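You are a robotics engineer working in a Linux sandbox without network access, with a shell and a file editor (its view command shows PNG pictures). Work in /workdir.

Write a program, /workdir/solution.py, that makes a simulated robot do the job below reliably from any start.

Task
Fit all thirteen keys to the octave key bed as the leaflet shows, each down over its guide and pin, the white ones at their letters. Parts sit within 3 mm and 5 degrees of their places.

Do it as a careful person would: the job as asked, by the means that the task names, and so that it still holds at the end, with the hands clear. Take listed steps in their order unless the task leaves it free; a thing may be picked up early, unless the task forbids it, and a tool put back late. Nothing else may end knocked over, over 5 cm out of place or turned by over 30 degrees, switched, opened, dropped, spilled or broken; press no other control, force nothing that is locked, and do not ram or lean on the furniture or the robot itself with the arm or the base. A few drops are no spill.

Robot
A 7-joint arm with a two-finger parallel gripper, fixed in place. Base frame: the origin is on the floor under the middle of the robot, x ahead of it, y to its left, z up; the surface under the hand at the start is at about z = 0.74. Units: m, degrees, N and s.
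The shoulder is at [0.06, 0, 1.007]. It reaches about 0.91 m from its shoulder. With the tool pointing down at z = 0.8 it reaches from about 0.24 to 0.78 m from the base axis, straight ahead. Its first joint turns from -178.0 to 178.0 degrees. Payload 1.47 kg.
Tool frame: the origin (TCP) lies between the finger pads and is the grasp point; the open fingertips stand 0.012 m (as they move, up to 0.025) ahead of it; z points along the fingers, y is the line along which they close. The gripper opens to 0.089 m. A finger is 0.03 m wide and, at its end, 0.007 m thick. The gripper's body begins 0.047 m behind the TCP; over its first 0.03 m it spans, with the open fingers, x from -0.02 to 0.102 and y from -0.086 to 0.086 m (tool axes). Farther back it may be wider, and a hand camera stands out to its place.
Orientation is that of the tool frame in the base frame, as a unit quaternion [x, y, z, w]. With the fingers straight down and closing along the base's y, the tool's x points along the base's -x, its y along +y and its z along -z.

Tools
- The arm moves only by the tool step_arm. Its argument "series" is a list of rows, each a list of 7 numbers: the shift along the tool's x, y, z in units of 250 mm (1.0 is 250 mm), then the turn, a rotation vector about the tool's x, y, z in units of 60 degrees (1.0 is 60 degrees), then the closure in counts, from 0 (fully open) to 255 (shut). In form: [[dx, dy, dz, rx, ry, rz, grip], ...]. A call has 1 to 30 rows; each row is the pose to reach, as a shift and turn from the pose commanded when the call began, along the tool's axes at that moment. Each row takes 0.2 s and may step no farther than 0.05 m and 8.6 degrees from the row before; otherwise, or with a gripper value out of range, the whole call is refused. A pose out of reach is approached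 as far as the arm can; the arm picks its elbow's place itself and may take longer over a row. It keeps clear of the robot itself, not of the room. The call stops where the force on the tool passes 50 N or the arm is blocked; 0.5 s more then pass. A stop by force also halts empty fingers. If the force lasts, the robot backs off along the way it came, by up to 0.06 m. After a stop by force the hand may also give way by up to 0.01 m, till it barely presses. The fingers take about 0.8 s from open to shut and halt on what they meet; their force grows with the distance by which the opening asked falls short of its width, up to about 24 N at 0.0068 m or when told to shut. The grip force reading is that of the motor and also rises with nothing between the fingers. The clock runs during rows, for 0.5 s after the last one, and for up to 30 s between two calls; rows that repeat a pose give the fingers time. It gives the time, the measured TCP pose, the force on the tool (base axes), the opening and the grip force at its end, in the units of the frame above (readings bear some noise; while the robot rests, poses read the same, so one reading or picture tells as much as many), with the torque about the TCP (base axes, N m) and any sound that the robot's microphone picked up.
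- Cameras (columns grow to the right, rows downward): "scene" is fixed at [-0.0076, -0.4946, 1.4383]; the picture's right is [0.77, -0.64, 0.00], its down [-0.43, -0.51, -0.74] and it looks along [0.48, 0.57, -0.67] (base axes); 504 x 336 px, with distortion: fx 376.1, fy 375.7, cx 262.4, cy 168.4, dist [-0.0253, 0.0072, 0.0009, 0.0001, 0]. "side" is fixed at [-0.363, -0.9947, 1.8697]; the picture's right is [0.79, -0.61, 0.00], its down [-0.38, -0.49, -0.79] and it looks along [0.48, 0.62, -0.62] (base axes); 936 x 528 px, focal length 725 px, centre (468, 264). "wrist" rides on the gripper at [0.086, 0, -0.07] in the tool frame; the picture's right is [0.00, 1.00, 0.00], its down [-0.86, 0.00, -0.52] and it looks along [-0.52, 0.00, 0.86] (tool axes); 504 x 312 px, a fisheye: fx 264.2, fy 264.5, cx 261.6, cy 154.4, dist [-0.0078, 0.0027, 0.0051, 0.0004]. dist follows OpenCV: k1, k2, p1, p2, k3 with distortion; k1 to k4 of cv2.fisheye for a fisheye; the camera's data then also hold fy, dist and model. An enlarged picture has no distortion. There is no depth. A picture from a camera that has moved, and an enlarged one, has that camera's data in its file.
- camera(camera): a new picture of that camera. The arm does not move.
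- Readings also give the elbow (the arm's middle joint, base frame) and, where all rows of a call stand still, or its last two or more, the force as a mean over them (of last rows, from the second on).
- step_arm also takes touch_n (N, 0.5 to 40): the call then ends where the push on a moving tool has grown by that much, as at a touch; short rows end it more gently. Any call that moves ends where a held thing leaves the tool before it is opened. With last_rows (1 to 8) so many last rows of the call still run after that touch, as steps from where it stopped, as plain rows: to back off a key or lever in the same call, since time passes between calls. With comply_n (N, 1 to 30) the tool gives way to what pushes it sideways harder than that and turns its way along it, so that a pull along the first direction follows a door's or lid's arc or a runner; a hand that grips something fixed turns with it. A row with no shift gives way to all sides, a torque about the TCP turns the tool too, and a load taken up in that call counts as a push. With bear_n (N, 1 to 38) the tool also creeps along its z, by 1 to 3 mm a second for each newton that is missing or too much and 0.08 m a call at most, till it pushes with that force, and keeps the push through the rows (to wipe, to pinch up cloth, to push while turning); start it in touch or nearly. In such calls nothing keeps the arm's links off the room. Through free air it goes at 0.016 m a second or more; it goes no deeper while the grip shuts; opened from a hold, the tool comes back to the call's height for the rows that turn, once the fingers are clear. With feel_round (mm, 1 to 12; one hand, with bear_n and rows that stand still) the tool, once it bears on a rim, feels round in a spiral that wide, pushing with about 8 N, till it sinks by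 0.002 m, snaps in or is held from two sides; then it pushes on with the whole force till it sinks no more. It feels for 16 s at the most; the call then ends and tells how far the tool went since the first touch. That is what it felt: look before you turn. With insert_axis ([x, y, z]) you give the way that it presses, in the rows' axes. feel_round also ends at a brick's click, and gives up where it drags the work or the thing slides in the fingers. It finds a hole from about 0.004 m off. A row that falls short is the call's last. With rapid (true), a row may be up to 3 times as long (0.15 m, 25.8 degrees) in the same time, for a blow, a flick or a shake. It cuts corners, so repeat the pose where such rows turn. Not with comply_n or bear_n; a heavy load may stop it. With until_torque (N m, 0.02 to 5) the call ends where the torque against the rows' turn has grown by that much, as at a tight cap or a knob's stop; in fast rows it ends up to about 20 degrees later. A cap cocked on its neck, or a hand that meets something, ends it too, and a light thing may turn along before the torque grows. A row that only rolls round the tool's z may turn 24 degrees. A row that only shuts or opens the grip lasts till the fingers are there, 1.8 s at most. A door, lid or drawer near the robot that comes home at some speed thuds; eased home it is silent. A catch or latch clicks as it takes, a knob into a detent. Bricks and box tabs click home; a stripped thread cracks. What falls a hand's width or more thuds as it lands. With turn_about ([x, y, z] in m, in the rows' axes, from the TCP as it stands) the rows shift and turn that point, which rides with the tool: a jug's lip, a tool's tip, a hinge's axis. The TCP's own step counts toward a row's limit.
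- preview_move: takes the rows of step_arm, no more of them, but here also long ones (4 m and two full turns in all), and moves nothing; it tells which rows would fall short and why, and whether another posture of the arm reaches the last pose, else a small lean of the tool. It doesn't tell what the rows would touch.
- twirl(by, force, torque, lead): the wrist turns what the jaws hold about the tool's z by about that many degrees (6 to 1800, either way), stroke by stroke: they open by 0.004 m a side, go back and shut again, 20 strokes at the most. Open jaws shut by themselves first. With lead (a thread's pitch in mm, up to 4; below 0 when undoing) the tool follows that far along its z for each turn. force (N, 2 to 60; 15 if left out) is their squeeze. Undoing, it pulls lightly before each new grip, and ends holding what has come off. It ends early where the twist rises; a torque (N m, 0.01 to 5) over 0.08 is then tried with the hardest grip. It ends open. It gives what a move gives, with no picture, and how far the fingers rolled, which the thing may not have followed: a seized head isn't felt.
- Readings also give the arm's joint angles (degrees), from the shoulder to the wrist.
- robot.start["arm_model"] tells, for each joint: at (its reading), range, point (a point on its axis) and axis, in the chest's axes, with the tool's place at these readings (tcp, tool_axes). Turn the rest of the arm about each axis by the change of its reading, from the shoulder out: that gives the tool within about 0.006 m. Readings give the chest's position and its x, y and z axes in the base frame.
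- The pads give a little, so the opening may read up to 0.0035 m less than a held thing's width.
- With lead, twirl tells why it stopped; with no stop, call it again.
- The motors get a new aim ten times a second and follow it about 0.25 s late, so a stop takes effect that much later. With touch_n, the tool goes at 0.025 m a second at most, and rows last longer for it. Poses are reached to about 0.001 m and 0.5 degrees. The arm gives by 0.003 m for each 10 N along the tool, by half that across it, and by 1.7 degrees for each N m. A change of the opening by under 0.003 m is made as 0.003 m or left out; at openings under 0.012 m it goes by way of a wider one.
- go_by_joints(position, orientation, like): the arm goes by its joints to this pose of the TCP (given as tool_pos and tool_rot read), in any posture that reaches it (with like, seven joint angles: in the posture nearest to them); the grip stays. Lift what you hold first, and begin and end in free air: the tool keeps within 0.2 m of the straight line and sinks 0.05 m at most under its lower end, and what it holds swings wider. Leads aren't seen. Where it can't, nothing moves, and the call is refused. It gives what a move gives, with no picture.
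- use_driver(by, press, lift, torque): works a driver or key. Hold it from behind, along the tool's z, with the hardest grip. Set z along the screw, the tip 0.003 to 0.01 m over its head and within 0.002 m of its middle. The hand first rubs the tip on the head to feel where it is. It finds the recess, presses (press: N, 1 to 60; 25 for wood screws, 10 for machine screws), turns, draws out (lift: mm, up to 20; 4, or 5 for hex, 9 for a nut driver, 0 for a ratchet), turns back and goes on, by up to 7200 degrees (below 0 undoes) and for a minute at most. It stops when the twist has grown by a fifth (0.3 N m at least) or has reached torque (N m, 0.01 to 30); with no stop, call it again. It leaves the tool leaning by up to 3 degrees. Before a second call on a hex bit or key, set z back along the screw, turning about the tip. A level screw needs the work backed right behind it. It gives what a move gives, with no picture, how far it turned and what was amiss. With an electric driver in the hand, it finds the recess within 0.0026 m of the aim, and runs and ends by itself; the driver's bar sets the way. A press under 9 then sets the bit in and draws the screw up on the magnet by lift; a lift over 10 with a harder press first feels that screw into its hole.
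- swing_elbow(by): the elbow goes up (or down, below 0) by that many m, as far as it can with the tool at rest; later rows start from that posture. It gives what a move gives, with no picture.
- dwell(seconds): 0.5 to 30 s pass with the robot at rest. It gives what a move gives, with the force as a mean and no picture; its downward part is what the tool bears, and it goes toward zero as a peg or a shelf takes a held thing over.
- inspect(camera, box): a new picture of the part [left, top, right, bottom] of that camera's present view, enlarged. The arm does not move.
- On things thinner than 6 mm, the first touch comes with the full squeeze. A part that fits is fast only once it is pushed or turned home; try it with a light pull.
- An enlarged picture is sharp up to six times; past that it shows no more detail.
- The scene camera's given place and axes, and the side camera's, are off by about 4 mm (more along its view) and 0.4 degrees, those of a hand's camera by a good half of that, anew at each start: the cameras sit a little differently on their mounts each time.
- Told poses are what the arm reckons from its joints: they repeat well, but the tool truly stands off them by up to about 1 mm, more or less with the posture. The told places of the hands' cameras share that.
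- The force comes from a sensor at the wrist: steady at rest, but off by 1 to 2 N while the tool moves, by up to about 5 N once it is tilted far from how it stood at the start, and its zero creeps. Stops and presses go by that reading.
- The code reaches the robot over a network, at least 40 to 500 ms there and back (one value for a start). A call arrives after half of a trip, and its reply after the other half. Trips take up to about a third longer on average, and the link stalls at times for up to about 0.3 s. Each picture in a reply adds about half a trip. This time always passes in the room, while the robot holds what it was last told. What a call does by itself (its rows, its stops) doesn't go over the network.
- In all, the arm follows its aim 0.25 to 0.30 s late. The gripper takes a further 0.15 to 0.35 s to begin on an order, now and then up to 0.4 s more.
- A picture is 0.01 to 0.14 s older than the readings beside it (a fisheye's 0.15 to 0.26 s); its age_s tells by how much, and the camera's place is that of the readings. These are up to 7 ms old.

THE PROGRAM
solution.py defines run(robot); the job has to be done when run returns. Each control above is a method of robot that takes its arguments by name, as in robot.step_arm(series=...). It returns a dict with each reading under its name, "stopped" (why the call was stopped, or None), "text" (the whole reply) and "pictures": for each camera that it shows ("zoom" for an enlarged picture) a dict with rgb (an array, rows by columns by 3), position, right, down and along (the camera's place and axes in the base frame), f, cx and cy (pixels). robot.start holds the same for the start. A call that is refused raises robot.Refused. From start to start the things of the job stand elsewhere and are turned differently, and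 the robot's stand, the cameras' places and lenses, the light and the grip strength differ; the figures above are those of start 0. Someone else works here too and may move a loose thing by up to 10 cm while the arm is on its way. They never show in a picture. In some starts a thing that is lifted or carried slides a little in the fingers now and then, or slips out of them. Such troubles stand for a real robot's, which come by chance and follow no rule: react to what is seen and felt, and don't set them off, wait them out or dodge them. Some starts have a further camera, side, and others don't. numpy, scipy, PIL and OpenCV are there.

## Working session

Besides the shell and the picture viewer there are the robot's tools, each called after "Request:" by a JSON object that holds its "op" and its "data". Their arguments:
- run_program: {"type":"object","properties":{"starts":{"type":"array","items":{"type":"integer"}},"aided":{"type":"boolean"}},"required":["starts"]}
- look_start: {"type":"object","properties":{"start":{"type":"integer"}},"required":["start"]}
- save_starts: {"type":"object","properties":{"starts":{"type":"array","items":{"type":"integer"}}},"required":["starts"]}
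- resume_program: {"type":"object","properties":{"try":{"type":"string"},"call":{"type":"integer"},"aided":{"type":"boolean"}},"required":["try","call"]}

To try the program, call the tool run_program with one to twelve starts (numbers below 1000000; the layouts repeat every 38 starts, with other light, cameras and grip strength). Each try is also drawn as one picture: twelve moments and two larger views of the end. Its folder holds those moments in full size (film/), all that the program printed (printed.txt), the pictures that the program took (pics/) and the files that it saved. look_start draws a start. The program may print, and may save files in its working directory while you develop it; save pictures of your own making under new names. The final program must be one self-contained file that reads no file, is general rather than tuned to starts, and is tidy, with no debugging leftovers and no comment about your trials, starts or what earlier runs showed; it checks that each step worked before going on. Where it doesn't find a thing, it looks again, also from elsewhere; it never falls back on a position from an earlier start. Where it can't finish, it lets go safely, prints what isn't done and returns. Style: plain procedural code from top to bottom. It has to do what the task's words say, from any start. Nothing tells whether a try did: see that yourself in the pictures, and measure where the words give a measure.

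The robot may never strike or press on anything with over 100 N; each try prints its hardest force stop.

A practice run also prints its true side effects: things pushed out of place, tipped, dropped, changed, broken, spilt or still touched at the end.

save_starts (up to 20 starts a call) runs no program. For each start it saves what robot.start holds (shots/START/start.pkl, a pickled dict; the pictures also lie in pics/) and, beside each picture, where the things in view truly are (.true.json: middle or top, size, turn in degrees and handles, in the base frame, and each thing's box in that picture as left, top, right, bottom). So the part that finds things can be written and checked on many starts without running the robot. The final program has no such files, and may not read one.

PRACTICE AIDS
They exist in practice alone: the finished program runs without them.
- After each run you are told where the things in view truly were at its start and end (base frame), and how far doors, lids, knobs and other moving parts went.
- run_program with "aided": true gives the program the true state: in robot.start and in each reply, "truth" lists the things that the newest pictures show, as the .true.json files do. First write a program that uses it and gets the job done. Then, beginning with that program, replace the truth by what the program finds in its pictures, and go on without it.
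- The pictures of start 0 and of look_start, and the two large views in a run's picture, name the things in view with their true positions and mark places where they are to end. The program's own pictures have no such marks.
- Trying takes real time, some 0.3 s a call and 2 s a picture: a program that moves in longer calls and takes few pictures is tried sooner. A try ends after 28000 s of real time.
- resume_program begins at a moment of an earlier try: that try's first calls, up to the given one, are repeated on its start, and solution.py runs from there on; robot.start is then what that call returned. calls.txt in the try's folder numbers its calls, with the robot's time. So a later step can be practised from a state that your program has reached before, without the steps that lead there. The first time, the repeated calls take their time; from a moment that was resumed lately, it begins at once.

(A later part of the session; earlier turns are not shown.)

```bash
cd /workdir && cat src/p2_vision.py
```

```text
# ---------------------------------------------------------------- pictures

def told_pose(picture):
    left, _, right = np.linalg.svd(np.array([picture["right"], picture["down"], picture["along"]]).T)
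    pose = shift(*np.array(picture["position"]) * 1000)
    pose[:3, :3] = left @ right
    return pose


def make_view(picture, on_hand=True):
    """A picture with its camera's pose and the parts of the hand that stand in its way."""
    view = {"lens": picture, "rgb": np.asarray(picture["rgb"], np.float32), "told": told_pose(picture)}
    view["camera"], view["hand"], view["held"], view["slopes"] = view["told"], joined([]), joined([]), {}
    view["log"] = np.log(view["rgb"] + 15)
    view["smooth"] = np.sqrt(cv2.GaussianBlur(view["rgb"], (0, 0), 0.6) + 25)
    if on_hand:
        view["camera"] = view["told"] @ world["eye"]
        view["tool"] = view["told"] @ inv(world["mount"])
        view["hand"] = finger_solids(view["tool"], opening_now())
        if world["held"]:
            view["held"] = placed_at(view["tool"] @ world["held"]["pose"], world["held"]["model"]["solids"])
    return view


def finger_solids(tool, opening):
    return placed_at(tool, [box(*limits) - [0, 0, 0, 1.2] for limits in finger_boxes(opening)])


def opening_now():
    return world["reading"]["opening"] * 1000


def project(lens, points):
    """Pixels of points given in the camera's frame."""
    x, y, z = points[..., 0], points[..., 1], points[..., 2]
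    k = lens.get("dist")
    if lens.get("model") == "fisheye":
        off = np.hypot(x, y) + 1e-9
        angle = np.arctan2(off, z)
        square = angle * angle
        scale = angle * (1 + square * (k[0] + square * (k[1] + square * (k[2] + square * k[3])))) / off
        x, y = x * scale, y * scale
    else:
        x, y = x / np.maximum(z, 1), y / np.maximum(z, 1)
        if k is not None:
            square = np.minimum(x * x + y * y, 2)
            scale = 1 + square * (k[0] + square * (k[1] + square * k[4]))
            x, y = (x * scale + 2 * k[2] * x * y + k[3] * (square + 2 * x * x),
                    y * scale + 2 * k[3] * x * y + k[2] * (square + 2 * y * y))
    return np.stack([lens["f"] * x + lens["cx"], lens.get("fy", lens["f"]) * y + lens["cy"]], -1)


def pixels(view, points):
    return project(view["lens"], apply(inv(view["camera"]), points))


def in_frame(lens, spots, margin=3):
    rows, columns = np.shape(lens["rgb"])[:2]
    return ((spots > margin) & (spots < (columns - 1 - margin, rows - 1 - margin))).all(-1)


def sample(image, spots, how=cv2.INTER_LINEAR):
    """The image's values at a 2-d array of pixels."""
    spots = spots.astype(np.float32)
    return np.concatenate([cv2.remap(image, part[..., 0], part[..., 1], how, borderMode=cv2.BORDER_REPLICATE)
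                           for part in np.array_split(spots, len(spots) // 30000 + 1)])


def colours(view, points):
    return sample(view["rgb"], pixels(view, points)[None])[0]


def top_view(view, centre, half, height, step):
    """The picture laid flat on a level plane: (log colours, where they are valid, the points)."""
    offsets = spread(half, step)
    points = grid(centre[0] + offsets, centre[1] + offsets, (world["table"] + height,))
    spots = pixels(view, points).reshape(len(offsets), len(offsets), 2)
    points = points.reshape(len(offsets), len(offsets), 3)
    coarse = points[::4, ::4]
    hidden = blocked(coarse.reshape(-1, 3), view["camera"][:3, 3], view["hand"], -1).reshape(coarse.shape[:2])
    hidden = hidden.repeat(4, 0).repeat(4, 1)[:len(offsets), :len(offsets)]
    return sample(view["log"], spots), in_frame(view["lens"], spots, 1) & ~hidden, points


# ---------------------------------------------------------------- fitting a model to edges

def seen_edges(view, model, pose, solids):
    """The model's visible edge samples: points, pixels, unit normals, and pixels per twist of the pose."""
    to_camera = inv(view["camera"]) @ pose
    eye = inv(to_camera)[:3, 3]
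    points, along = model["edges"][:, :3], model["edges"][:, 3:]
    keep = in_frame(view["lens"], project(view["lens"], apply(to_camera, points)))
    keep &= ~blocked(points, eye, model["solids"])
    if model["outer_only"] is not None:
        sight = points - eye
        aside = np.cross(sight, along)
        aside *= 0.2 / norm(aside, axis=1, keepdims=True)
        sides = [blocked(points + sight + sign * aside, eye, model["solids"], 0) for sign in (-1, 1)]
        keep &= ~model["outer_only"] | (sides[0] != sides[1])
    keep[keep] = ~blocked(apply(pose, points[keep]), view["camera"][:3, 3], joined([solids, view["hand"]]))
    points, along = points[keep], along[keep]
    spots = project(view["lens"], apply(to_camera, points))
    per_mm = np.stack([project(view["lens"], apply(to_camera, points + 0.01 * axis)) - spots
                       for axis in np.eye(3)], -1) / 0.01
    tangent = (per_mm @ along[:, :, None])[..., 0]
    normal = tangent[:, ::-1] * (-1, 1) / (norm(tangent, axis=1, keepdims=True) + 1e-9)
    per_degree = np.radians(np.cross(points[:, None], per_mm))
    return points, spots, normal, np.concatenate([per_mm, per_degree], -1)


def pixels_per_mm(motion):
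    return np.median(norm(motion[:, :, :3], axis=(1, 2))) / np.sqrt(2)


def slopes(view, blur):
    """The colour structure tensor of the picture, scaled so that a step reads as its height squared."""
    if blur not in view["slopes"]:
        image = cv2.GaussianBlur(view["log"], (0, 0), blur) * (blur + 0.5) * 2.5 / 8
        dx, dy = cv2.Sobel(image, -1, 1, 0), cv2.Sobel(image, -1, 0, 1)
        view["slopes"][blur] = np.stack([(dx * dx).mean(-1), (dx * dy).mean(-1), (dy * dy).mean(-1)], -1)
    return view["slopes"][blur]


def edge_strength(view, spots, normal, blur):
    """From 0 to 1, how plainly the picture has an edge with that normal at each of a 2-d array of pixels."""
    xx, xy, yy = np.moveaxis(sample(slopes(view, blur), spots), -1, 0)
    nx, ny = np.moveaxis(normal.astype(np.float32), -1, 0)
    across = np.maximum(xx * nx * nx + 2 * xy * nx * ny + yy * ny * ny, 0)
    strength = np.maximum(np.sqrt(across) - np.sqrt(np.maximum(xx + yy - across, 0)), 0)
    return strength / (strength + 0.3)


def as_list(views):
    return views if isinstance(views, list) else [views]


def search(views, model, pose, twists, step, solids):
    """Of the poses pose @ twist, spaced about step mm, the one with most edges under it, and its score."""
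    total, count = np.zeros(len(twists)), 0
    for view in as_list(views):
        _, spots, normal, motion = seen_edges(view, model, pose, solids)
        if len(spots) >= 20:
            moved = spots + (twists @ motion.reshape(-1, 6).T).reshape(len(twists), -1, 2)
            blur = max(0.75, round(2 * pixels_per_mm(motion) * step) / 4)
            total, count = total + edge_strength(view, moved, normal, blur).sum(1), count + len(spots)
    best = int(np.argmax(total))
    return (pose @ twist(twists[best]), total[best] / count) if count else (pose, 0.0)


def nearest_edges(view, spots, normal, reach):
    """For each sample, how many pixels along its normal the picture's edge lies, and a weight for it."""
    steps = spread(reach + 1, 0.25)
    profile = sample(view["smooth"], spots[:, None] + steps[:, None] * normal[:, None], cv2.INTER_CUBIC)
    slope, steps = norm(profile[:, 4:] - profile[:, :-4], axis=-1), steps[2:-2]
    before, here, after = slope[:, :-2], slope[:, 1:-1], slope[:, 2:]
    peaks = here * (here >= before) * (here > after) * np.exp(-0.5 * (steps[1:-1] / reach) ** 2)
    at = np.arange(len(spots)), np.argmax(peaks, 1)
    offset = steps[1:-1][at[1]] + 0.125 * np.clip(
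        (before[at] - after[at]) / (before[at] - 2 * here[at] + after[at] - 1e-9), -1, 1)
    return offset, np.clip((here[at] - 0.15) / 0.6, 0, 1) * (peaks[at] > 0)


def edge_misses(view, model, pose, solids, reach):
    """Rows of how far each visible sample lies from an edge, its weight, and its shift per twist of the pose."""
    _, spots, normal, motion = seen_edges(view, model, pose, solids)
    if len(spots) < 20:
        return np.zeros((0, 8))
    unit = max(1.0, 0.38 * pixels_per_mm(motion))
    offset, weight = nearest_edges(view, spots, normal, reach * unit)
    return np.c_[offset / unit, weight, (normal[:, None] @ motion)[:, 0] / unit]


def refine(views, model, pose, freedom, solids, reaches=(3, 2, 1.5, 1.25)):
    """Draw the pose onto the pictures' edges; freedom is how far each part of its twist may be off.

    Returns the pose, the share of visible samples that lie on an edge, and their number.
    """
    start, stiffness = pose, 1 / np.array(freedom, float) ** 2
    for reach in reaches:
        rows = np.vstack([edge_misses(view, model, pose, solids, reach) for view in as_list(views)])
        if not len(rows):
            return pose, 0.0, 0
        offset, weight, rates = rows[:, 0], rows[:, 1], rows[:, 2:]
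        gone, change = untwist(inv(start) @ pose), np.zeros(6)
        for _ in range(4):
            trust = weight / (1 + ((offset - rates @ change) / (0.3 * reach)) ** 2) / 0.6 ** 2
            change = np.linalg.solve(rates.T @ (rates * trust[:, None]) + np.diag(stiffness),
                                     rates.T @ (trust * offset) - stiffness * gone)
        pose = pose @ twist(change)
    support = np.mean((abs(offset - rates @ change) < 0.75) & (weight > 0.15))
    return pose, float(support), len(rows)


def level_twists(across, along, angle, step, radius):
    """Twists in a thing's own x-y plane; one turn step moves a point at that radius by one step."""
    flat = grid(spread(across, step), spread(along, step), spread(angle, np.degrees(step / radius)))
    return np.c_[flat[:, :2], np.zeros((len(flat), 3)), flat[:, 2]]


ON_TABLE = (10, 10, 0.5, 0.1, 0.1, 5)


# ---------------------------------------------------------------- finding the bed, the leaflet and the wall

def rotated(image, angle):
    middle = (len(image) - 1) / 2
    matrix = cv2.getRotationMatrix2D((middle, middle), float(angle), 1)
    return cv2.warpAffine(image, matrix, image.shape[::-1], borderMode=cv2.BORDER_REPLICATE)


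def rolled(image, rows, columns):
    return np.roll(image, (-rows, -columns), (0, 1))


def felt_place(view):
    """The middle of the largest patch of red felt in the picture, or None."""
    image, valid, points = top_view(view, (350, 100), 900, FELT_Z, 4)
    redness = image[..., 0] - image[..., 1] - np.maximum(image[..., 1] - image[..., 2], 0)
    red = cv2.morphologyEx(np.uint8(valid & (redness > 0.42)), cv2.MORPH_OPEN, np.ones((5, 5)))
    count, labels, stats, _ = cv2.connectedComponentsWithStats(red)
    patches = [(stats[i, cv2.CC_STAT_AREA] * 16, points[labels == i].mean(0)) for i in range(1, count)]
    patches = [(area, middle) for area, middle in patches
               if 5000 < area < 45000 and 150 < norm(middle[:2] - SHOULDER[:2]) < 760]
    return max(patches, key=lambda patch: patch[0])[1] if patches else None


def find_bed(view, near, within):
    """The bed's pose, at any turn and within that distance of a point, or None."""
    steps = level_twists(within, within, 0, 4, 110)
    guesses = [search(view, BED, on_table(*near[:2], angle), steps, 4, joined([])) for angle in range(0, 360, 3)]
    best = max(guesses, key=lambda guess: guess[1])[0]
    fits = [fit_bed(view, best @ turn("z", quarter), 8) for quarter in (0, 90, 180, 270)]
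    pose, support = max(fits, key=lambda fit: fit[1])
    log("find bed", [round(f[1], 2) for f in fits])  #DBG
    return pose if support > 0.6 else None


def fit_bed(view, pose, within):
    solids = joined([view["held"]] + [placed_at(pose @ seat["pose"], seat["model"]["solids"])
                                      for seat in world["fitted"]])
    if within > 3:
        pose, _ = search(view, BED, pose, level_twists(within, within, 3, 1.6, 110), 1.6, solids)
    pose, _ = search(view, BED, pose, level_twists(2, 2, 0.8, 0.5, 110), 0.5, solids)
    freedom = (5, 5, world["doubt"], 0.12, 0.12, 2)
    reaches = (4, 3, 2, 1.5, 1.25) if world["doubt"] > 1 else (2, 1.5, 1.25)
    pose, support, count = refine(view, BED, pose, freedom, solids, reaches)
    return pose, support * (count > 80)


def table_frame():
    """A frame at the bed whose x points across the table, away from the robot."""
    bed = world["bed"]
    yaw = heading(bed[:, 0])
    return on_table(*bed[:2, 3], yaw + 90 * round((heading(bed[:3, 3] - SHOULDER) - yaw) / 90))


def find_leaflet(views):
    """The leaflet's pose, from its two rows of four dark pictures on white, or None."""
    frame = table_frame()
    places = grid(np.arange(110, 420, 10), spread(260, 10), (0,))
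    best = (0.0, None)
    for angle in spread(33, 3):
        spots = apply(turn("z", angle - 90), LEAFLET["spots"])
        total, count = np.zeros((len(places), 8)), np.zeros((len(places), 8))
        for view in views:
            at = pixels(view, apply(frame, places[:, None] + spots))
            light = sample(cv2.GaussianBlur(view["log"][..., 1:].mean(-1), (0, 0), 1.2), at).reshape(-1, 8, 10)
            seen = in_frame(view["lens"], at).reshape(-1, 8, 10).all(-1)
            contrast = np.sort(light[..., 4:], -1)[..., 1] - light[..., :4].mean(-1)
            total += seen * np.clip(contrast, -0.3, 0.3)
            count += seen
        score = (total / np.maximum(count, 1)).sum(1)
        if score.max() > best[0]:
            best = score.max(), frame @ shift(*places[np.argmax(score)]) @ turn("z", angle - 90)
    score, pose = best
    log("leaflet score", score)  #DBG
    if score < 0.8:
        return None
    fits = []
    for panel in (-1, 0, 1):
        fitted, votes = pose @ shift(100 * panel), 0.0
        for view in views:
            trial = fitted
            for within, angle, step in ((20, 6, 4), (6, 2, 1.5)):
                twists = level_twists(within, within, angle, step, 200)
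                trial, _ = search(view, LEAFLET, trial, twists, step, joined([]))
            trial, support, count = refine(view, LEAFLET, trial, (5, 5, 0.5, 0.1, 0.1, 1), joined([]))
            log("leaflet fit", panel, support, count, untwist(inv(pose) @ trial))  #DBG
            votes += (support - 0.4) * count
            if support > 0.5 and count > 90:
                fitted = trial
        fits.append((votes, fitted))
    return max(fits, key=lambda fit: fit[0])[1]


def find_wall(views):
    """The wall along the table's left side, where the wood's warm colour ends, as a solid, or None."""
    frame = table_frame()
    along, offsets = np.arange(-150, 260, 8), np.arange(100, 640, 2)
    best = (0.0, None)
    for angle in spread(21, 0.75):
        line = frame @ turn("z", angle)
        points = apply(line, grid(offsets, along, (0,))[:, [1, 0, 2]])
        total, count = np.zeros(len(offsets)), np.zeros(len(offsets))
        for view in views:
            spots = pixels(view, points).reshape(len(offsets), len(along), 2)
            colour, seen = sample(view["log"], spots), in_frame(view["lens"], spots)
            warmth = cv2.blur(colour[..., 0] - colour[..., 2], (1, 3))
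            drop = np.minimum(rolled(warmth, -2, 0), rolled(warmth, -12, 0)) - np.maximum(
                rolled(warmth, 2, 0), rolled(warmth, 25, 0))
            seen &= rolled(seen, -12, 0) & rolled(seen, 25, 0)
            total += (np.tanh(drop / 0.4) * seen).sum(1)
            count += seen.sum(1)
        score = (total / np.maximum(count, len(along)))[12:-25]
        if score.max() > best[0]:
            best = score.max(), line @ shift(0, offsets[12 + np.argmax(score)])
    log("wall score", best[0])  #DBG
    return placed_at(best[1], box(-2000, 2000, 0, 500, -800, 2000)) if best[0] > 0.2 else None


# ---------------------------------------------------------------- finding keys

def bar_guesses(view):
    """Long light and dark bars on the table: (is light, x, y, heading of the bar)."""
    camera = view["camera"]
    height = camera[2, 3] - world["table"]
    lens = view["lens"]
    ray = camera[:3, :3] @ ((lens["rgb"].shape[1] / 2 - lens["cx"]) / lens["f"],
                            (lens["rgb"].shape[0] / 2 - lens["cy"]) / lens["f"], 1)
    centre = camera[:3, 3] - ray * height / min(ray[2], -0.3)
    image, valid, points = top_view(view, centre, min(0.95 * height, 420), 18, 2)
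    found = []
    dull = cv2.GaussianBlur(dullness(image), (0, 0), 1)
    for light, channel, third in ((True, image[..., 2], 21), (False, dull, 13)):
        channel = np.where(valid, channel, np.median(channel[valid])).astype(np.float32)
        scores = []
        for angle in range(0, 180, 4):
            strip = cv2.blur(rotated(channel, -angle), (3, third))
            flanks = [np.min([rolled(strip, 0, s * k) for k in (7, 9, 11)], 0) for s in (-1, 1)]
            ridge = strip - np.maximum(*flanks)
            parts = [rolled(ridge, k * third, 0) for k in (-1, 0, 1)]
            ends = strip - np.maximum(rolled(strip, 2 * third + 6, 0), rolled(strip, -2 * third - 6, 0))
            scores.append(rotated(np.min(parts, 0) + 0.2 * np.mean(parts, 0) + 0.2 * np.clip(ends, -1, 1), angle))
        score, angles = np.max(scores, 0) * valid, np.argmax(scores, 0) * 4
        for _ in range(14):
            at = np.unravel_index(np.argmax(score), score.shape)
            if score[at] < 0.22:
                break
            found.append((light, *points[at][:2], angles[at]))
            local = apply(inv(on_table(*points[at][:2], angles[at])), points)
            score[(abs(local[..., 0]) < 3.2 * third) & (abs(local[..., 1]) < 15)] = 0
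    return found


def dot_colour(view, pose):
    """The colour of a white key's dot, relative to the white beside it."""
    dot = colours(view, apply(pose, grid((-3, 0, 3), (-65, -62, -59), (KEY_HEIGHT,))))
    white = colours(view, apply(pose, grid((-8.3, 8.3), (-71.5, -69.5, -54, -52), (KEY_HEIGHT,))))
    return np.median(dot, 0) / np.maximum(np.median(white, 0), 1)


def dot_misfits(view, pose):
    colour = dot_colour(view, pose)
    units = np.array(DOT_COLOURS) / norm(DOT_COLOURS, axis=1, keepdims=True)
    return norm(units - colour / (norm(colour) + 1e-9), axis=1)


def hidden_in(view, points):
    return blocked(points, view["camera"][:3, 3], view["hand"]) | ~in_frame(view["lens"], pixels(view, points))


def dullness(colour):
    """High for black, even where it shines, and low for wood, even in a shadow; from the log of a colour."""
    return colour[..., 2] - 1.6 * colour[..., 0]


def looks_right(view, model, pose):
    """Whether the colours at a fitted key are those of that key."""
    if model is SHARP:
        strips = [grid((x,), spread(48, 8), (15,)) for x in (-24, 24)] + [grid((-4, 0, 4), (y,), (15,)) for y in (-70, 70)]
        strips = [strip[~hidden_in(view, strip)] for strip in (apply(pose, strip) for strip in strips)]
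        strips = [apply(pose, grid((0,), spread(36, 6), (25,)))] + [strip for strip in strips if len(strip) > 2]
        key, *around = [dullness(np.log(np.median(colours(view, strip), 0) + 15)) for strip in strips]
        return sum(key - side > 0.32 for side in around) >= max(2, len(around) - 1)
    misfits, head = dot_misfits(view, pose), apply(pose, grid((-6, 6), (-68, -56), (KEY_HEIGHT,)))
    return hidden_in(view, head).any() or misfits[model["white"]] < min(misfits.min() + 1e-6, 0.25)


def hole_seen(view, model, pose):
    """The share of the rim of the key's pin hole that the picture bears out; a half where it is hidden."""
    rim = model | {"edges": model["rim"], "outer_only": None}
    _, support, count = refine(view, rim, pose, (0.3, 0.5, 0.01, 0.01, 0.01, 0.01), joined([]), (1.5, 1.25))
    return support if count else 0.5


def fit_key(view, model, pose, within, solids, both_ends=True):
    """Fit a key that stands on the table near that pose: (pose, score)."""
    if within > 4:
        pose, _ = search(view, model, pose, level_twists(min(within, 9), within, 5, 1.8, 60), 1.8, solids)
    pose, _ = search(view, model, pose, level_twists(2.4, 2.4, 1.8, 0.6, 60), 0.6, solids)
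    pose, support, count = refine(view, model, pose, ON_TABLE, solids, (2, 1.5, 1.25))
    whole = not hidden_in(view, apply(pose, [(0, s * model["half_length"], 15) for s in (-1, 1)])).any()
    return pose, support * (whole or not both_ends) * looks_right(view, model, pose)


def lies_free(model, pose, solids, give):
    skin, core = apply(pose, model["skin"]), apply(pose, model["core"])
    return min(gap(skin, solids).min(), gap(core, solids).min() - 4, skin[:, 2].min() - world["table"]) > -give


def keys_in(view):
    """The keys that stand upright on the table in this picture, and the bars that are no such keys."""
    fixed = joined([placed_at(world[name], model["solids"])
                    for name, model in (("bed", BED), ("leaflet", LEAFLET)) if world[name] is not None])
    found, odd = [], []
    for light, x, y, angle in bar_guesses(view):
        middle = np.array([[x, y, world["table"] + 18]])
        if gap(middle, fixed)[0] < 2 or blocked(middle, view["camera"][:3, 3], fixed)[0]:
            continue
        fits = []
        for yaw in (angle - 90, angle + 90):
            pose, models = on_table(x, y, yaw), [SHARP]
            if light:
                rough = [search(view, WHITES[i], pose @ shift(-WHITES[i]["hole"][0]),
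                                level_twists(4, 26, 4, 2, 60), 2, fixed) for i in (0, 1, 2, 7)]
                pose = max(rough, key=lambda fit: fit[1])[0]
                misfits = dot_misfits(view, pose)
                models = [model for model, misfit in zip(WHITES, misfits) if misfit < min(misfits.min() + 0.04, 0.3)]
            fits += [(model, *fit_key(view, model, pose, 5 if light else 22, fixed)) for model in models]
        log("bar", light, x, y, angle, [(f[0]["name"], round(f[2], 2)) for f in fits], level=2)  #DBG
        model, pose, score = max(fits, key=lambda fit: fit[2], default=(None, None, 0))
        if score > (0.6 if light else 0.5) and lies_free(model, pose, fixed, 1.5):
            found.append({"model": model, "pose": pose, "score": score})
        else:
            odd.append((light, middle[0]))
    return found, odd


# ---------------------------------------------------------------- finding a key that has fallen

def faces_hit(eye, rays, solids):
    """For each ray from the eye, the number of the face of the solids that it meets first, or -1."""
    planes = solids.transpose(1, 0, 2)
    rates = planes[..., :3] @ rays.T + 1e-12
    depths = -(planes[..., :3] @ eye + planes[..., 3])[..., None] / rates
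    entries = np.where(rates < 0, depths, 0.0)
    hits = np.where(entries.max(0) < np.where(rates > 0, depths, np.inf).min(0), entries.max(0), np.inf)
    first = hits.argmin(0), np.arange(len(rays))
    return np.where(np.isfinite(hits[first]), 6 * first[0] + entries.argmax(0)[first], -1)


def straight_edges(view, solids):
    """The long edges in an enlarged picture that no known thing explains, each as the rays to its two ends."""
    lens, ends = view["lens"], np.zeros((0, 2, 2))
    for channel in (0, 2):
        image = np.uint8(np.clip(88 * (view["log"][..., channel] - 2.7), 0, 255))
        lines = cv2.createLineSegmentDetector(cv2.LSD_REFINE_STD, 0.6, 0.7, 1.5).detect(image)[0]
        if lines is not None:
            ends = np.concatenate([ends, lines.reshape(-1, 2, 2)])
    ends = ends[norm(ends[:, 0] - ends[:, 1], axis=1) > lens["f"] / 17]
    flat = (ends - (lens["cx"], lens["cy"])) / lens["f"]
    rays = np.concatenate([flat, np.ones((len(flat), 2, 1))], -1) @ view["camera"][:3, :3].T
    normals = np.cross(rays[:, :1], rays[:, 1:])
    middles = rays[:, :1] + np.linspace(0.1, 0.9, 7)[:, None] * (rays[:, 1:] - rays[:, :1])
    sides = [faces_hit(view["camera"][:3, 3], (middles + aside * normals / norm(normals, axis=-1, keepdims=True))
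                       .reshape(-1, 3), joined([solids, view["hand"]])) for aside in (-0.005, 0.005)]
    return rays[(sides[0] != sides[1]).reshape(-1, 7).mean(1) < 0.7]


def cut_rays(view, rays, other_view, other_rays):
    """Where the rays of each edge meet the plane through each edge of another picture, and that plane's normal."""
    eye, normals = view["camera"][:3, 3], np.cross(other_rays[:, 0], other_rays[:, 1])
    normals /= norm(normals, axis=1, keepdims=True)
    depth = (normals @ (other_view["camera"][:3, 3] - eye))[:, None] / (
        np.einsum("aek,bk->abe", rays, normals) + 1e-9)
    return eye + depth[..., None] * rays[:, None], normals


def lines_in_the_air(views, solids):
    """Straight edges that the pictures agree on and that belong to no known thing, the plainest first."""
    edges = [(view, straight_edges(view, solids)) for view in views]
    lines = [view["camera"][:3, 3] + rays * (world["table"] + height - view["camera"][2, 3]) / rays[..., 2:]
             for view, rays in edges for height in (12, 20, 31)]
    for first, second in itertools.combinations(edges, 2):
        (ends, normals), (other_ends, other_normals) = cut_rays(*first, *second), cut_rays(*second, *first)
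        way = ends[:, :, 1] - ends[:, :, 0]
        shares = np.einsum("abek,abk->abe", other_ends.swapaxes(0, 1) - ends[:, :, :1], way) / (
            (way * way).sum(-1, keepdims=True) + 1e-9)
        ends = ends[:, :, :1] + np.clip(np.sort(shares), 0, 1)[..., None] * way[:, :, None]
        lines.append(ends[abs(other_normals @ normals.T) < 0.975])
    lines = np.concatenate([np.zeros((0, 2, 3))] + lines)
    lengths, heights = norm(lines[:, 1] - lines[:, 0], axis=1), lines[..., 2] - world["table"]
    lines = lines[(lengths > 18) & (lengths < 155) & (heights.min(1) > 0) & (heights.mean(1) > 6) & (heights.max(1) < 160)]
    if not len(lines):
        return []
    points = lines[:, :1] + np.linspace(0.05, 0.95, 12)[:, None] * (lines[:, 1:] - lines[:, :1])
    gaps = gap(points.reshape(-1, 3), solids).reshape(len(lines), -1)
    strengths = []
    for view in views:
        spots = pixels(view, points)
        normal = (spots[:, -1:] - spots[:, :1])[..., ::-1] * (-1, 1)
        strengths.append(edge_strength(view, spots, normal / (norm(normal, axis=-1, keepdims=True) + 1e-9), 1.0).mean(1))
    scores = np.sort(strengths, 0)[:-1].mean(0) ** 2 * norm(lines[:, 1] - lines[:, 0], axis=1) ** 0.5
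    scores *= (gaps.min(1) > -1.5) & (np.median(gaps, 1) > 1.5)
    chosen = []
    while scores.max() > 0.15 and len(chosen) < 8:
        start, end = lines[np.argmax(scores)]
        chosen.append((start, end))
        log("line", scores.max(), start, end, level=3)  #DBG
        scores[norm(np.cross(lines - start, (end - start) / norm(end - start)), axis=-1).max(1) < 4] = 0
    return chosen


def poses_along(views, model, start, end, solids):
    """Scored poses of a key, at every roll and either way round, that have one of their long edges on this line."""
    way = end - start
    line = (shift(*(start + end) / 2) @ turn("z", heading(way) - 90)
            @ turn("x", np.degrees(np.arcsin(way[2] / norm(way)))))
    middle = model["corners"].mean(0)
    twists = np.array([(-x, y, middle[2] - z, 0, 0, 0) for x, z in model["rails"] for y in spread(12, 2)])
    for flip, roll, along in itertools.product((0, 180), range(0, 360, 15),
                                               spread(model["half_length"] - norm(way) / 2, 24)):
        pose = line @ turn("z", flip) @ turn("y", roll) @ shift(*(0, along, 0) - middle)
        pose, score = search(views, model, pose, twists, 1.5, joined([]))
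        if lies_free(model, pose, solids, 6):
            yield score, pose


def find_fallen(views, model, hunches=()):
    """The best fit of a key that may lie in any way and on anything: (score, pose)."""
    solids, middle = things(), shift(*model["corners"].mean(0))
    guesses, fits = list(hunches), []
    for start, end in lines_in_the_air(views, solids):
        scored = sorted(poses_along(views, model, start, end, solids), key=lambda guess: -guess[0])
        guesses += [pose for _, pose in scored[:4]]

    def settle(pose):
        for twists in (grid(spread(2, 1), spread(8, 1), spread(2, 1), (0,), spread(9, 3), (0,)),
                       grid(spread(2, 1), (0,), spread(2, 1), spread(3, 1), (0,), spread(3, 1))):
            pose, _ = search(views, model, pose, twists, 1.0, solids)
        pose, _, _ = refine(views, model, pose, (4, 4, 4, 3, 8, 3), solids, (6, 5, 4, 3))
        each = [refine(view, model, pose, (0.7, 0.7, 0.7, 0.2, 0.2, 0.2), solids)[1:] for view in views]
        support = sum(share * count for share, count in each) / max(sum(count for _, count in each), 55 * len(views))
        fits.append((support * lies_free(model, pose, solids, 4), pose))

    for pose in guesses:
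        settle(pose)
    if fits:
        best = max(fits, key=lambda fit: fit[0])[1]
        for flip, roll in itertools.product((0, 180), (0, 90, 180, 270)):
            settle(best @ middle @ turn("z", flip) @ turn("y", roll) @ inv(middle))
    log("fallen", len(guesses), sorted([round(fit[0], 2) for fit in fits])[::-1][:12], "turned", [round(fit[0], 2) for fit in fits[-8:]])  #DBG
    return max(fits, key=lambda fit: fit[0], default=(0.0, None))
```

```bash
cd /workdir && cat src/p3_arm.py src/p4_survey.py
```

```text
# ---------------------------------------------------------------- moving the arm

def call(control, **arguments):
    world["calls"] = world.get("calls", 0) + 1  #DBG
    try:
        reply = getattr(world["robot"], control)(**arguments)
    except world["robot"].Refused as refusal:
        raise Trouble(f"{control} was refused: {refusal}") from refusal
    if "tool_pos" in reply:
        world["reading"] = reply
    return reply


def tool_now():
    pose = shift(*np.array(world["reading"]["tool_pos"]) * 1000)
    pose[:3, :3] = Rotation.from_quat(world["reading"]["tool_rot"]).as_matrix()
    return pose


def between(start, end, share):
    return start @ twist(untwist(inv(start) @ end) * share)


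def follow(path, rest=1, **options):
    """Send the tool through these poses; returns whether it went all the way."""
    path = list(path) + [path[-1]] * rest
    for first in range(0, len(path), 30):
        part, start = path[first:first + 30], world["aim"]
        rows = [untwist(inv(start) @ pose) / (250, 250, 250, 60, 60, 60) for pose in part]
        reply = call("step_arm", series=[[*map(float, row), world["closure"]] for row in rows], **options)
        miss = untwist(inv(part[-1]) @ tool_now())
        log("follow", len(part), options, "miss", miss, "q", reply["joint angles"], "F", reply["contact_force"], reply["ft_torque"], "op", reply["opening"], reply["stopped"] or "", level=1 if reply["stopped"] or norm(miss) > 2 else 2)  #DBG
        if set(reply) - _LOG["keys"]: log("TEXT", {k: reply[k] for k in set(reply) - _LOG["keys"]})  #DBG
        arrived = not reply["stopped"] and norm(miss[:3]) < 6 and norm(miss[3:]) < 3
        world["aim"] = part[-1] if arrived else tool_now()
        if "as much as was asked" in (reply["stopped"] or ""):
            way = (part[-1] - start)[:3, 3]
            world["aim"] = between(start, part[-1], (tool_now() - start)[:3, 3] @ way / (way @ way + 1e-9))
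        if world["held"] and (opening_now() < 6 or "left the" in (reply["stopped"] or "")):
            back = (start - tool_now())[:3, 3]
            place = shift(*back * min(0.5, 40 / (norm(back) + 1))) @ tool_now() @ world["held"]["pose"]
            world["lost"], world["held"] = {"model": world["held"]["model"], "pose": place, "fell": True}, None
            raise Trouble("the key slipped out of the fingers")
        if not arrived:
            return False
    return True


def straight(goal, step=45.0, rest=1, **options):
    way = untwist(inv(world["aim"]) @ goal)
    count = int(max(norm(way[:3]) / step, norm(way[3:]) / 8)) + 1
    return follow([between(world["aim"], goal, (i + 1) / count) for i in range(count)], rest, **options)


def set_opening(opening):
    world["closure"] = int(np.clip(round((FULL_OPENING - opening) / 0.348), 0, 255))


def move_fingers(opening):
    set_opening(opening)
    follow([world["aim"]], 2)


def to_polar(pose):
    """Radius and azimuth about the shoulder, height, two angles of lean, and the spin about the tool's axis."""
    offset = pose[:3, 3] - SHOULDER
    local = turn("z", -heading(offset)) @ pose @ turn("x", 180)
    lean = np.array([-local[1, 2], local[0, 2]])
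    lean *= np.degrees(np.arctan2(norm(lean), local[2, 2])) / (norm(lean) + 1e-12)
    spin = heading((twist(np.r_[0, 0, 0, -lean, 0]) @ local)[:, 0])
    return np.r_[norm(offset[:2]), heading(offset), pose[2, 3], lean, spin]


def from_polar(polar):
    radius, azimuth, height, lean_x, lean_y, spin = polar
    return (shift(*SHOULDER[:2]) @ turn("z", azimuth) @ shift(radius, 0, height)
            @ twist((0, 0, 0, lean_x, lean_y, 0)) @ turn("z", spin) @ turn("x", 180))


def wrist_of(pose):
    """The wrist's centre, from the shoulder."""
    back = pose[:3, 3] - WRIST_BACK * pose[:3, 2] - SHOULDER
    across = back - (back @ pose[:3, 2]) * pose[:3, 2]
    return back - WRIST_SIDE * across / (norm(across) + 1e-9)


def elbow_of(wrist):
    span = norm(wrist)
    along = min((span ** 2 + UPPER_ARM ** 2 - (ARM_SPAN - UPPER_ARM) ** 2) / (2 * span), UPPER_ARM)
    up = (0, 0, span ** 2) - wrist * wrist[2]
    return wrist * along / span + up / norm(up) * np.sqrt(max(UPPER_ARM ** 2 - along ** 2, 0))


def in_reach(pose, spare=12.0):
    """Whether the arm gets there, with the hand well bent against the forearm so that the wrist need not flip."""
    wrist = wrist_of(pose)
    if not (115 < norm(wrist) < ARM_SPAN - spare and norm(wrist[:2]) > 90 and norm((pose[:3, 3] - SHOULDER)[:2]) > 150):
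        return False
    outward = wrist[:2] / norm(wrist[:2])
    forearm, hand = (heading((way[:2] @ outward, way[2])) for way in (wrist - elbow_of(wrist), pose[:3, 2]))
    return forearm - hand > 20 + 0.65 * spare


def forearm_points(pose):
    wrist = wrist_of(pose)
    return SHOULDER + np.linspace(wrist, elbow_of(wrist), 8)


def tall_things():
    leaflet = [] if world["leaflet"] is None else [placed_at(world["leaflet"], LEAFLET["solids"])]
    return joined(leaflet + ([] if world["wall"] is None else [world["wall"]]))


def room_for(pose, points, solids):
    """The least gap between the hand's points and the solids or the table; wall and leaflet count 12 mm nearer."""
    points, tall = apply(pose, points), tall_things()
    low = points[points[:, 2] < world["table"] + 175]
    return min(gap(low, solids).min(initial=99), points[:, 2].min() - world["table"] - world["headroom"],
               gap(points, tall).min() - 12, gap(forearm_points(pose), tall).min() - 55)


def carried_points():
    points = hand_points(FULL_OPENING - 0.348 * world["closure"] if not world["held"] else opening_now())
    if world["held"]:
        points = np.vstack([points, apply(world["held"]["pose"], world["held"]["model"]["skin"])])
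    return points


def polar_path(corners):
    path = []
    for start, end in zip(corners, corners[1:]):
        change = end - start
        length = norm((change[0], np.radians(change[1]) * max(start[0], end[0]), change[2]))
        angle = max(abs(change[1] + change[5]), abs(change[1]) / 2) + norm(change[3:5])
        count = int(max(length / 42, angle / 7.5)) + 1
        if length + angle > 0.01:
            path += [from_polar(start + change * (i + 1) / count) for i in range(count)]
    return path


def tool_at(joints):
    arm = world["arm"]
    pose = np.eye(4)
    for angle, point, axis in zip(np.subtract(joints, arm["at"]), 1000 * np.array(arm["point"]), np.array(arm["axis"])):
        pose = pose @ shift(*point) @ twist(np.r_[0, 0, 0, angle * axis]) @ shift(*-point)
    tool = shift(*1000 * np.array(arm["tcp"]))
    tool[:3, :3] = np.transpose(arm["tool_axes"])
    return shift(z=SHOULDER[2]) @ pose @ tool


def upright_posture(joints):
    """Joint angles for the same pose of the tool, with the elbow as nearly over the arm as the wrist allows."""
    here, limits = tool_at(joints), 0.95 * np.transpose(world["arm"]["range"])

    def misses(trial):
        return np.r_[untwist(inv(here) @ tool_at(trial)) * (1, 1, 1, 4, 4, 4), 0.01 * trial[2]]

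    guess = (heading(wrist_of(here)), 0, 0, joints[3], 0, 60, joints[6])
    fit = least_squares(misses, np.clip(guess, *limits), bounds=limits, max_nfev=30)
    return fit.x if fit.cost < 1 else joints


def mend_posture():
    """Bring the elbow back over the arm when it has wandered to a side, if the hand has room meanwhile."""
    aim = world["aim"]
    sunk = (SHOULDER + elbow_of(wrist_of(aim)))[2] - 1000 * world["reading"]["elbow"][2]
    if sunk > 45:
        before = world["reading"]["joint angles"]  #DBG
        call("swing_elbow", by=float(sunk / 1000))
        log("posture swing", sunk, before, world["reading"]["joint angles"], untwist(inv(aim) @ tool_now()), world["reading"]["stopped"])  #DBG
    joints = np.array(world["reading"]["joint angles"])
    posture = upright_posture(joints) if abs(joints[2]) > 25 else joints
    if abs(joints[2]) - abs(posture[2]) < 15:
        return
    way = [aim @ inv(tool_at(joints)) @ tool_at(joints + share * (posture - joints)) for share in np.arange(1, 6) / 6]
    swerve = max(norm((pose - aim)[:3, 3]) for pose in way)
    room = min(room_for(pose, carried_points(), things(thin=True)) for pose in way)
    log("posture?", joints, posture, swerve, room)  #DBG
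    if swerve < 150 and room > 15 + 0.3 * swerve:
        with contextlib.suppress(Trouble):
            call("go_by_joints", position=(aim[:3, 3] / 1000).tolist(), like=posture.tolist(),
                 orientation=Rotation.from_matrix(aim[:3, :3]).as_quat().tolist())
        log("posture", world["reading"]["joint angles"], untwist(inv(aim) @ tool_now()), world["reading"]["stopped"])  #DBG


def free_path(goal):
    """Poses that lead to the goal round the leaflet and along the wall, without winding the wrist up."""
    start, end = to_polar(world["aim"]), to_polar(goal)
    wrist_turn = -world["reading"]["joint angles"][6]
    start[5] = wrist_turn + wrap(start[5] - wrist_turn)
    nearest = start[5] + wrap(end[5] - start[5])
    if abs(nearest) < 188 and abs(nearest - start[5]) < 45:
        end[5] = nearest
    points, solids = carried_points(), things(thin=True)
    needed = min(12.0, room_for(world["aim"], points, solids) - 1, room_for(goal, points, solids) - 1)
    routes = [[start, end]]
    for height, pull in itertools.product((0, 40, 120), (0, 70, 160, 280)):
        corners = [start.copy(), start.copy(), end.copy(), end.copy()]
        for corner in corners:
            corner[2] = max(start[2], end[2]) + height
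        for corner in corners[1:3]:
            corner[0] = min(corner[0], max(max(start[0], end[0]) - pull, 300))
        routes += [[start, *corners, end], [start, *corners[1:3], end]]
    for route in routes:
        path = polar_path(route) or [goal]
        if all(in_reach(pose, 4) and room_for(pose, points, solids) >= needed for pose in path[:-1]):
            log("travel", to_polar(goal), len(route), len(path))  #DBG
            return path
    raise Trouble("no free way for the hand")


def travel(goal):
    """Go to a pose in free air. A wide swing is made in legs, as it takes the elbow aside."""
    mend_posture()
    path = free_path(goal)
    while path:
        swings = [abs(wrap(heading(wrist_of(pose)) - heading(wrist_of(world["aim"])))) for pose in path]
        count = next((i + 1 for i, swing in enumerate(swings) if swing > 35), len(path)) if max(swings) > 50 else len(path)
        leg, path = path[:count], path[count:]
        if not follow(leg, 2):
            near = not world["reading"]["stopped"] and norm((tool_now() - leg[-1])[:3, 3]) < 25
            if not (near and straight(leg[-1], rest=3)):
                raise Trouble("the arm did not get where it was sent")
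        if path:
            mend_posture()
    log("  miss", untwist(inv(goal) @ tool_now()), world["reading"]["joint angles"])  #DBG
    world["aim"] = between(world["aim"], tool_now(), 0.3)


def rise(height):
    """Go straight up, or as nearly so as the arm's reach allows."""
    goal = shift(z=height) @ world["aim"]
    while not in_reach(goal, 5) and to_polar(goal)[0] > 400:
        goal = from_polar(to_polar(goal) - (3, 0, 0, 0, 0, 0))
    straight(goal, 25)


# ---------------------------------------------------------------- looking

def hand_view(picture):
    """The tool's readings are noisy, so the camera's told place on the hand is a mean over the pictures."""
    world["mounts"].append(untwist(inv(tool_now()) @ told_pose(picture)))
    if len(world["mounts"]) < 25:
        world["mount"] = twist(np.mean(world["mounts"], 0))
    return make_view(picture)


def wide_look():
    return hand_view(call("camera", camera="wrist")["pictures"]["wrist"])


def close_look(points=None):
    """An enlarged picture of the hand camera: of these points, or of the middle of its view."""
    lens = world["lens"]
    size = np.array(lens["rgb"].shape[1::-1])
    low, high = np.array([lens["cx"] - 127, 2]), np.array([lens["cx"] + 127, 250])
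    if points is not None:
        spots = project(lens, apply(inv(tool_now() @ world["mount"] @ world["eye"]), points))
        low, high = np.clip(spots.min(0) - 8, (60, 0), size - 120), np.clip(spots.max(0) + 8, 120, size - (60, 0))
    corners = [int(value) for value in (*low, *np.maximum(high, low + 40))]
    return hand_view(call("inspect", camera="wrist", box=corners)["pictures"]["zoom"])


def viewpoint(target, distance, spin=0.0, pitch=31.0, roll=0.0):
    """A free pose that has the target a little over the middle of the picture, as near the wish as can be."""
    points, solids = carried_points(), things(thin=True)
    azimuth = heading(target - SHOULDER)
    changes = grid((0, -30, 30, -60, 60, -90, 90), (0, -15, 15, -30, 30), (0, -15, 15, -30, 30), (0, -40, 40))
    for change in sorted(changes, key=lambda change: norm(change * (0.4, 1, 1, 0.4))):
        pose = (shift(*target) @ turn("z", azimuth + spin + change[0]) @ turn("x", 180 + roll + change[2])
                @ turn("y", pitch + change[1]))
        sight = (pose @ world["mount"] @ turn("x", 7))[:3, 2]
        pose = shift(*(-sight * (distance + change[3]))) @ pose @ shift(*-world["mount"][:3, 3])
        wrist = wrist_of(pose)
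        if (in_reach(pose, 20) and norm(wrist) > 220 and norm(wrist[:2]) > 175 and abs(heading(wrist)) < 115
                and abs(to_polar(pose)[5]) < 160 and room_for(pose, points, solids) > 25):
            return pose
    return None


def look_from(target, distance, spin=0.0, pitch=31.0, roll=0.0):
    """Bring the camera to a viewpoint, if there is one that it can get to."""
    pose = viewpoint(np.array(target, float), distance, spin, pitch, roll)
    if pose is None:
        return False
    try:
        travel(pose)
    except Trouble as trouble:
        log("look_from", trouble)  #DBG
        return False
    return True


# ---------------------------------------------------------------- getting to know the table

def locate_bed():
    """Find the felt in the scene picture, or else with the hand camera, and then the bed from above."""
    hints = [felt_place(make_view(world["robot"].start["pictures"]["scene"], False))]
    for azimuth in (None, 20, -15, 55):
        if azimuth is not None and look_from(apply(turn("z", azimuth), (430, 0, world["table"])), 480):
            hints = [felt_place(wide_look())]
        if hints[0] is None or not look_from(hints[0], 440):
            continue
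        view = close_look()
        world["bed"] = find_bed(view, hints[0], 40)
        keep("bed", view, [(BED, world["bed"], joined([]))] if world["bed"] is not None else [])  #DBG
        if world["bed"] is not None:
            return
    raise Trouble("the key bed was not found")


def locate_leaflet_and_wall():
    """Until the leaflet is found, the hand stays higher than its top."""
    frame, views = table_frame(), []
    for ahead, aside in ((190, -150), (190, 110), (260, 0), (90, 0)):
        place = apply(frame, (ahead, aside, 0))
        if look_from(place, 500, wrap(heading(frame[:, 0]) - heading(place - SHOULDER)), 42):
            views.append(wide_look())
        if len(views) > 1:
            world["leaflet"], world["wall"] = find_leaflet(views), find_wall(views)
        if world["leaflet"] is not None:
            break
    world["headroom"] = 0.0
    for view in views: keep("leaflet", view, [(LEAFLET, world["leaflet"], joined([]))] if world["leaflet"] is not None else [])  #DBG
    log("leaflet", world["leaflet"] is not None and untwist(world["leaflet"] @ shift(0, 96.5)), "wall", world["wall"] is not None and world["wall"][0, 2])  #DBG


def calibrate():
    """Find how the hand camera truly sits, and the table's height, from pictures of the bed."""
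    sightings = []
    for spin, pitch, roll in ((0, 52, 0), (-75, 5, 0), (-30, 25, 24), (0, 5, 0), (30, 25, -24), (75, 5, 0), (100, 35, 0)):
        if not look_from(world["bed"][:3, 3] + (0, 0, 25), 290, spin, pitch, roll):
            continue
        view = close_look(apply(world["bed"], BED["corners"]))
        pose, support = fit_bed(view, world["bed"], 12)
        pose, support, count = refine(view, BED, pose, (5, 5, 5, 2, 2, 2), joined([]), (2, 1.5, 1.25, 1.25))
        log("calibration view", support, count, untwist(inv(world["bed"]) @ pose))  #DBG
        keep("calib", view, [(BED, pose, joined([]))])  #DBG
        if support > 0.7 and count > 150:
            sightings.append((view["told"], apply(inv(view["camera"]) @ pose, BED["corners"])))
    if len(sightings) < 4:
        raise Trouble("the key bed was not seen well enough")

    def bed_at(values):
        return world["bed"] @ twist(values[6:])

    def misses(values):
        corners = apply(bed_at(values), BED["corners"])
        seen = [apply(told @ twist(values[:6]), points) - corners for told, points in sightings]
        return np.r_[np.ravel(seen) / 0.5, values[:6] / (4, 4, 4, 0.4, 0.4, 0.4)]

    values = least_squares(misses, np.zeros(12), loss="soft_l1").x
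    log("eye", values[:6], "bed", untwist(bed_at(values)), "rms", 0.5 * np.sqrt(np.mean(misses(values)[:-6].reshape(-1, 24) ** 2, 1)))  #DBG
    world["eye"], world["bed"], world["doubt"] = twist(values[:6]), bed_at(values), 0.5
    world["table"] = world["bed"][2, 3]


def refind_bed():
    """Find the bed anew, after it was not where it had been."""
    pose = find_bed(close_look(), world["bed"][:3, 3], 120) if look_from(world["bed"][:3, 3], 440) else None
    if pose is None:
        raise Trouble("the key bed was not found")
    world["bed"] = pose
    if look_from(pose[:3, 3], 290):
        world["bed"] = fit_bed(close_look(), pose, 6)[0]
    world["bed_lost"] = False


def is_fitted(seat):
    return any(seat is other for other in world["fitted"])


def still_to_take(model):
    """How many keys of this kind are neither fitted nor held."""
    taken = [thing for thing in world["fitted"] + [world["held"]] if thing and thing["model"] is model]
    return sum(seat["model"] is model for seat in SEATS) - len(taken)


def loose_keys(model):
    return [key for key in world["loose"] if key["model"] is model]


def is_missing(model):
    return len(loose_keys(model)) < still_to_take(model)


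def forget(key):
    world["loose"] = [other for other in world["loose"] if other is not key]


def is_gone(view, key):
    """Whether the picture shows all of the key's place, and no key there."""
    corners, solids = apply(key["pose"], key["model"]["corners"]), things(key)
    if not in_frame(view["lens"], pixels(view, corners)).all() or blocked(
            corners, view["camera"][:3, 3], joined([view["hand"], view["held"]])).any():
        return False
    _, support, count = refine(view, key["model"], key["pose"], (2, 2, 2, 1, 1, 1), solids, (5, 3, 2, 1.5, 1.25))
    log("gone?", key["model"]["name"], support, count, level=2 if support > 0.6 else 1)  #DBG
    return count > 60 and support < 0.4


def overlap(key, other):
    return gap(apply(key["pose"], key["model"]["skin"] * (0.5, 1, 0.7) + (0, 0, 2)),
               placed_at(other["pose"], other["model"]["solids"])).min() < -0.5 or norm(
        (key["pose"] - other["pose"])[:3, 3]) < 8


def note_keys(view):
    """Bring the list of loose keys up to date with this picture."""
    world["loose"] = [key for key in world["loose"] if not is_gone(view, key)]
    found, odd = keys_in(view)
    found = [key for key in found if still_to_take(key["model"])]
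    keep("keys", view, [(key["model"], key["pose"], joined([])) for key in found])  #DBG
    for key in found:
        rivals = [old for old in world["loose"] if overlap(key, old) or old["model"] is key["model"] is not SHARP]
        if not any(overlap(key, old) and (old["round"] == world["round"] or not is_upright(old["pose"]))
                   and old["score"] > key["score"] for old in rivals):
            for old in rivals:
                forget(old)
            world["loose"].append(key | {"round": world["round"]})
    world["ground"] += [key["pose"][:2, 3] for key in found if key["model"] is not SHARP]
    world["odd"] += odd
    log("keys", [(k["model"]["name"], round(k["score"], 2), *np.round(k["pose"][:2, 3]).astype(int).tolist(), round(heading(k["pose"][:, 0]))) for k in found])  #DBG


def look_over(place):
    set_opening(FULL_OPENING)
    if look_from(place, 400, wrap(heading(table_frame()[:, 0]) - heading(place - SHOULDER))):
        note_keys(close_look())


def survey(at_least=0):
    """Look over the table, place by place and each time a little elsewhere, until all keys are accounted for."""
    aside = turn("z", 137 * world["round"])[:2, 0] * 50 * (world["round"] > 0)
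    world["round"], world["odd"] = world["round"] + 1, []
    places = np.array([(-130, -230), (140, -240), (140, 240), (-130, 230), (-190, 0), (270, 300), (270, -300),
                       (0, -330), (0, 330), (110, 0), (-270, -180), (-270, 180)]) + aside
    for count, place in enumerate(apply(table_frame(), np.c_[places, np.zeros(len(places))])):
        if (count < at_least or any(map(is_missing, WHITES + [SHARP]))) and norm((place - SHOULDER)[:2]) > 170:
            look_over(place)


def look_round(lost, place):
    """Look at a place from several sides for a key that lies there in any way: (score, pose)."""
    set_opening(FULL_OPENING)
    model = lost["model"]
    hunches = [world["bed"] @ seat["pose"] for seat in SEATS if seat["model"] is model and not is_fitted(seat)][:1]
    hunches.append(lost["pose"])
    for _ in range(2):
        place = np.r_[place[:2], world["table"] + 20]
        views = [close_look() for pitch, roll in ((45, 0), (25, 28), (0, 0), (25, -28))
                 if look_from(place, 330, 0, pitch, roll)]
        score, pose = find_fallen(views, model, hunches)
        for view in views: keep("fallen", view, [(model, pose, things())] if pose is not None else [])  #DBG
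        log("NOTE look round", model["name"], len(views), score, pose is not None and untwist(pose))  #DBG
        if score < 0.4 or (score > 0.7 and norm((pose[:3, 3] - place)[:2]) < 70):
            break
        place, hunches = pose[:3, 3], hunches + [pose]
    return score, pose


def note_fallen(model, pose):
    """List a key that was found again: as fitted where it sits in the seat that is due, and else as loose."""
    seat = next(seat for seat in SEATS if seat["model"] is model and not is_fitted(seat))
    off = apply(inv(world["bed"] @ seat["pose"]) @ pose, model["corners"]) - model["corners"]
    if abs(off[:, :2]).max() < 3 and off[:, 2].max() < 9:
        world["fitted"].append(seat)
        return
    if abs(apply(pose, model["corners"])[:, 2].min() - world["table"]) < 4 and pose[2, 2] > 0.995:
        pose = on_table(*pose[:2, 3], heading(pose[:, 0]))
    world["loose"].append({"model": model, "pose": pose, "score": 1.0, "round": world["round"]})


def look_for(lost):
    """Find a key that is not where it was: first nearby, then all over the table."""
    model, place = lost["model"], np.r_[lost["pose"][:2, 3], world["table"]]
    world["round"] += 1
    rise(max(0.0, world["table"] + 190 - world["aim"][2, 3]))
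    if not lost.get("fell"):
        look_over(place)
        if not is_missing(model):
            return
    best, seen = look_round(lost, place), [place]
    if best[0] < 0.7:
        survey()
        odd = [spot for light, spot in world["odd"] if light == (model is not SHARP)
               and on_known_table(spot[None], 120)[0] and gap(spot[None], things())[0] > 12]
        for spot in sorted(odd + [world["bed"][:3, 3]], key=lambda spot: norm(spot - place)):
            if is_missing(model) and best[0] < 0.7 and len(seen) < 6 and min(norm(spot - seen, axis=1)) > 60:
                best = max(best, look_round(lost, spot), key=lambda fit: fit[0])
                seen.append(spot)
    if best[0] > (0.55 if is_missing(model) else 0.7):
        note_fallen(model, best[1])
```

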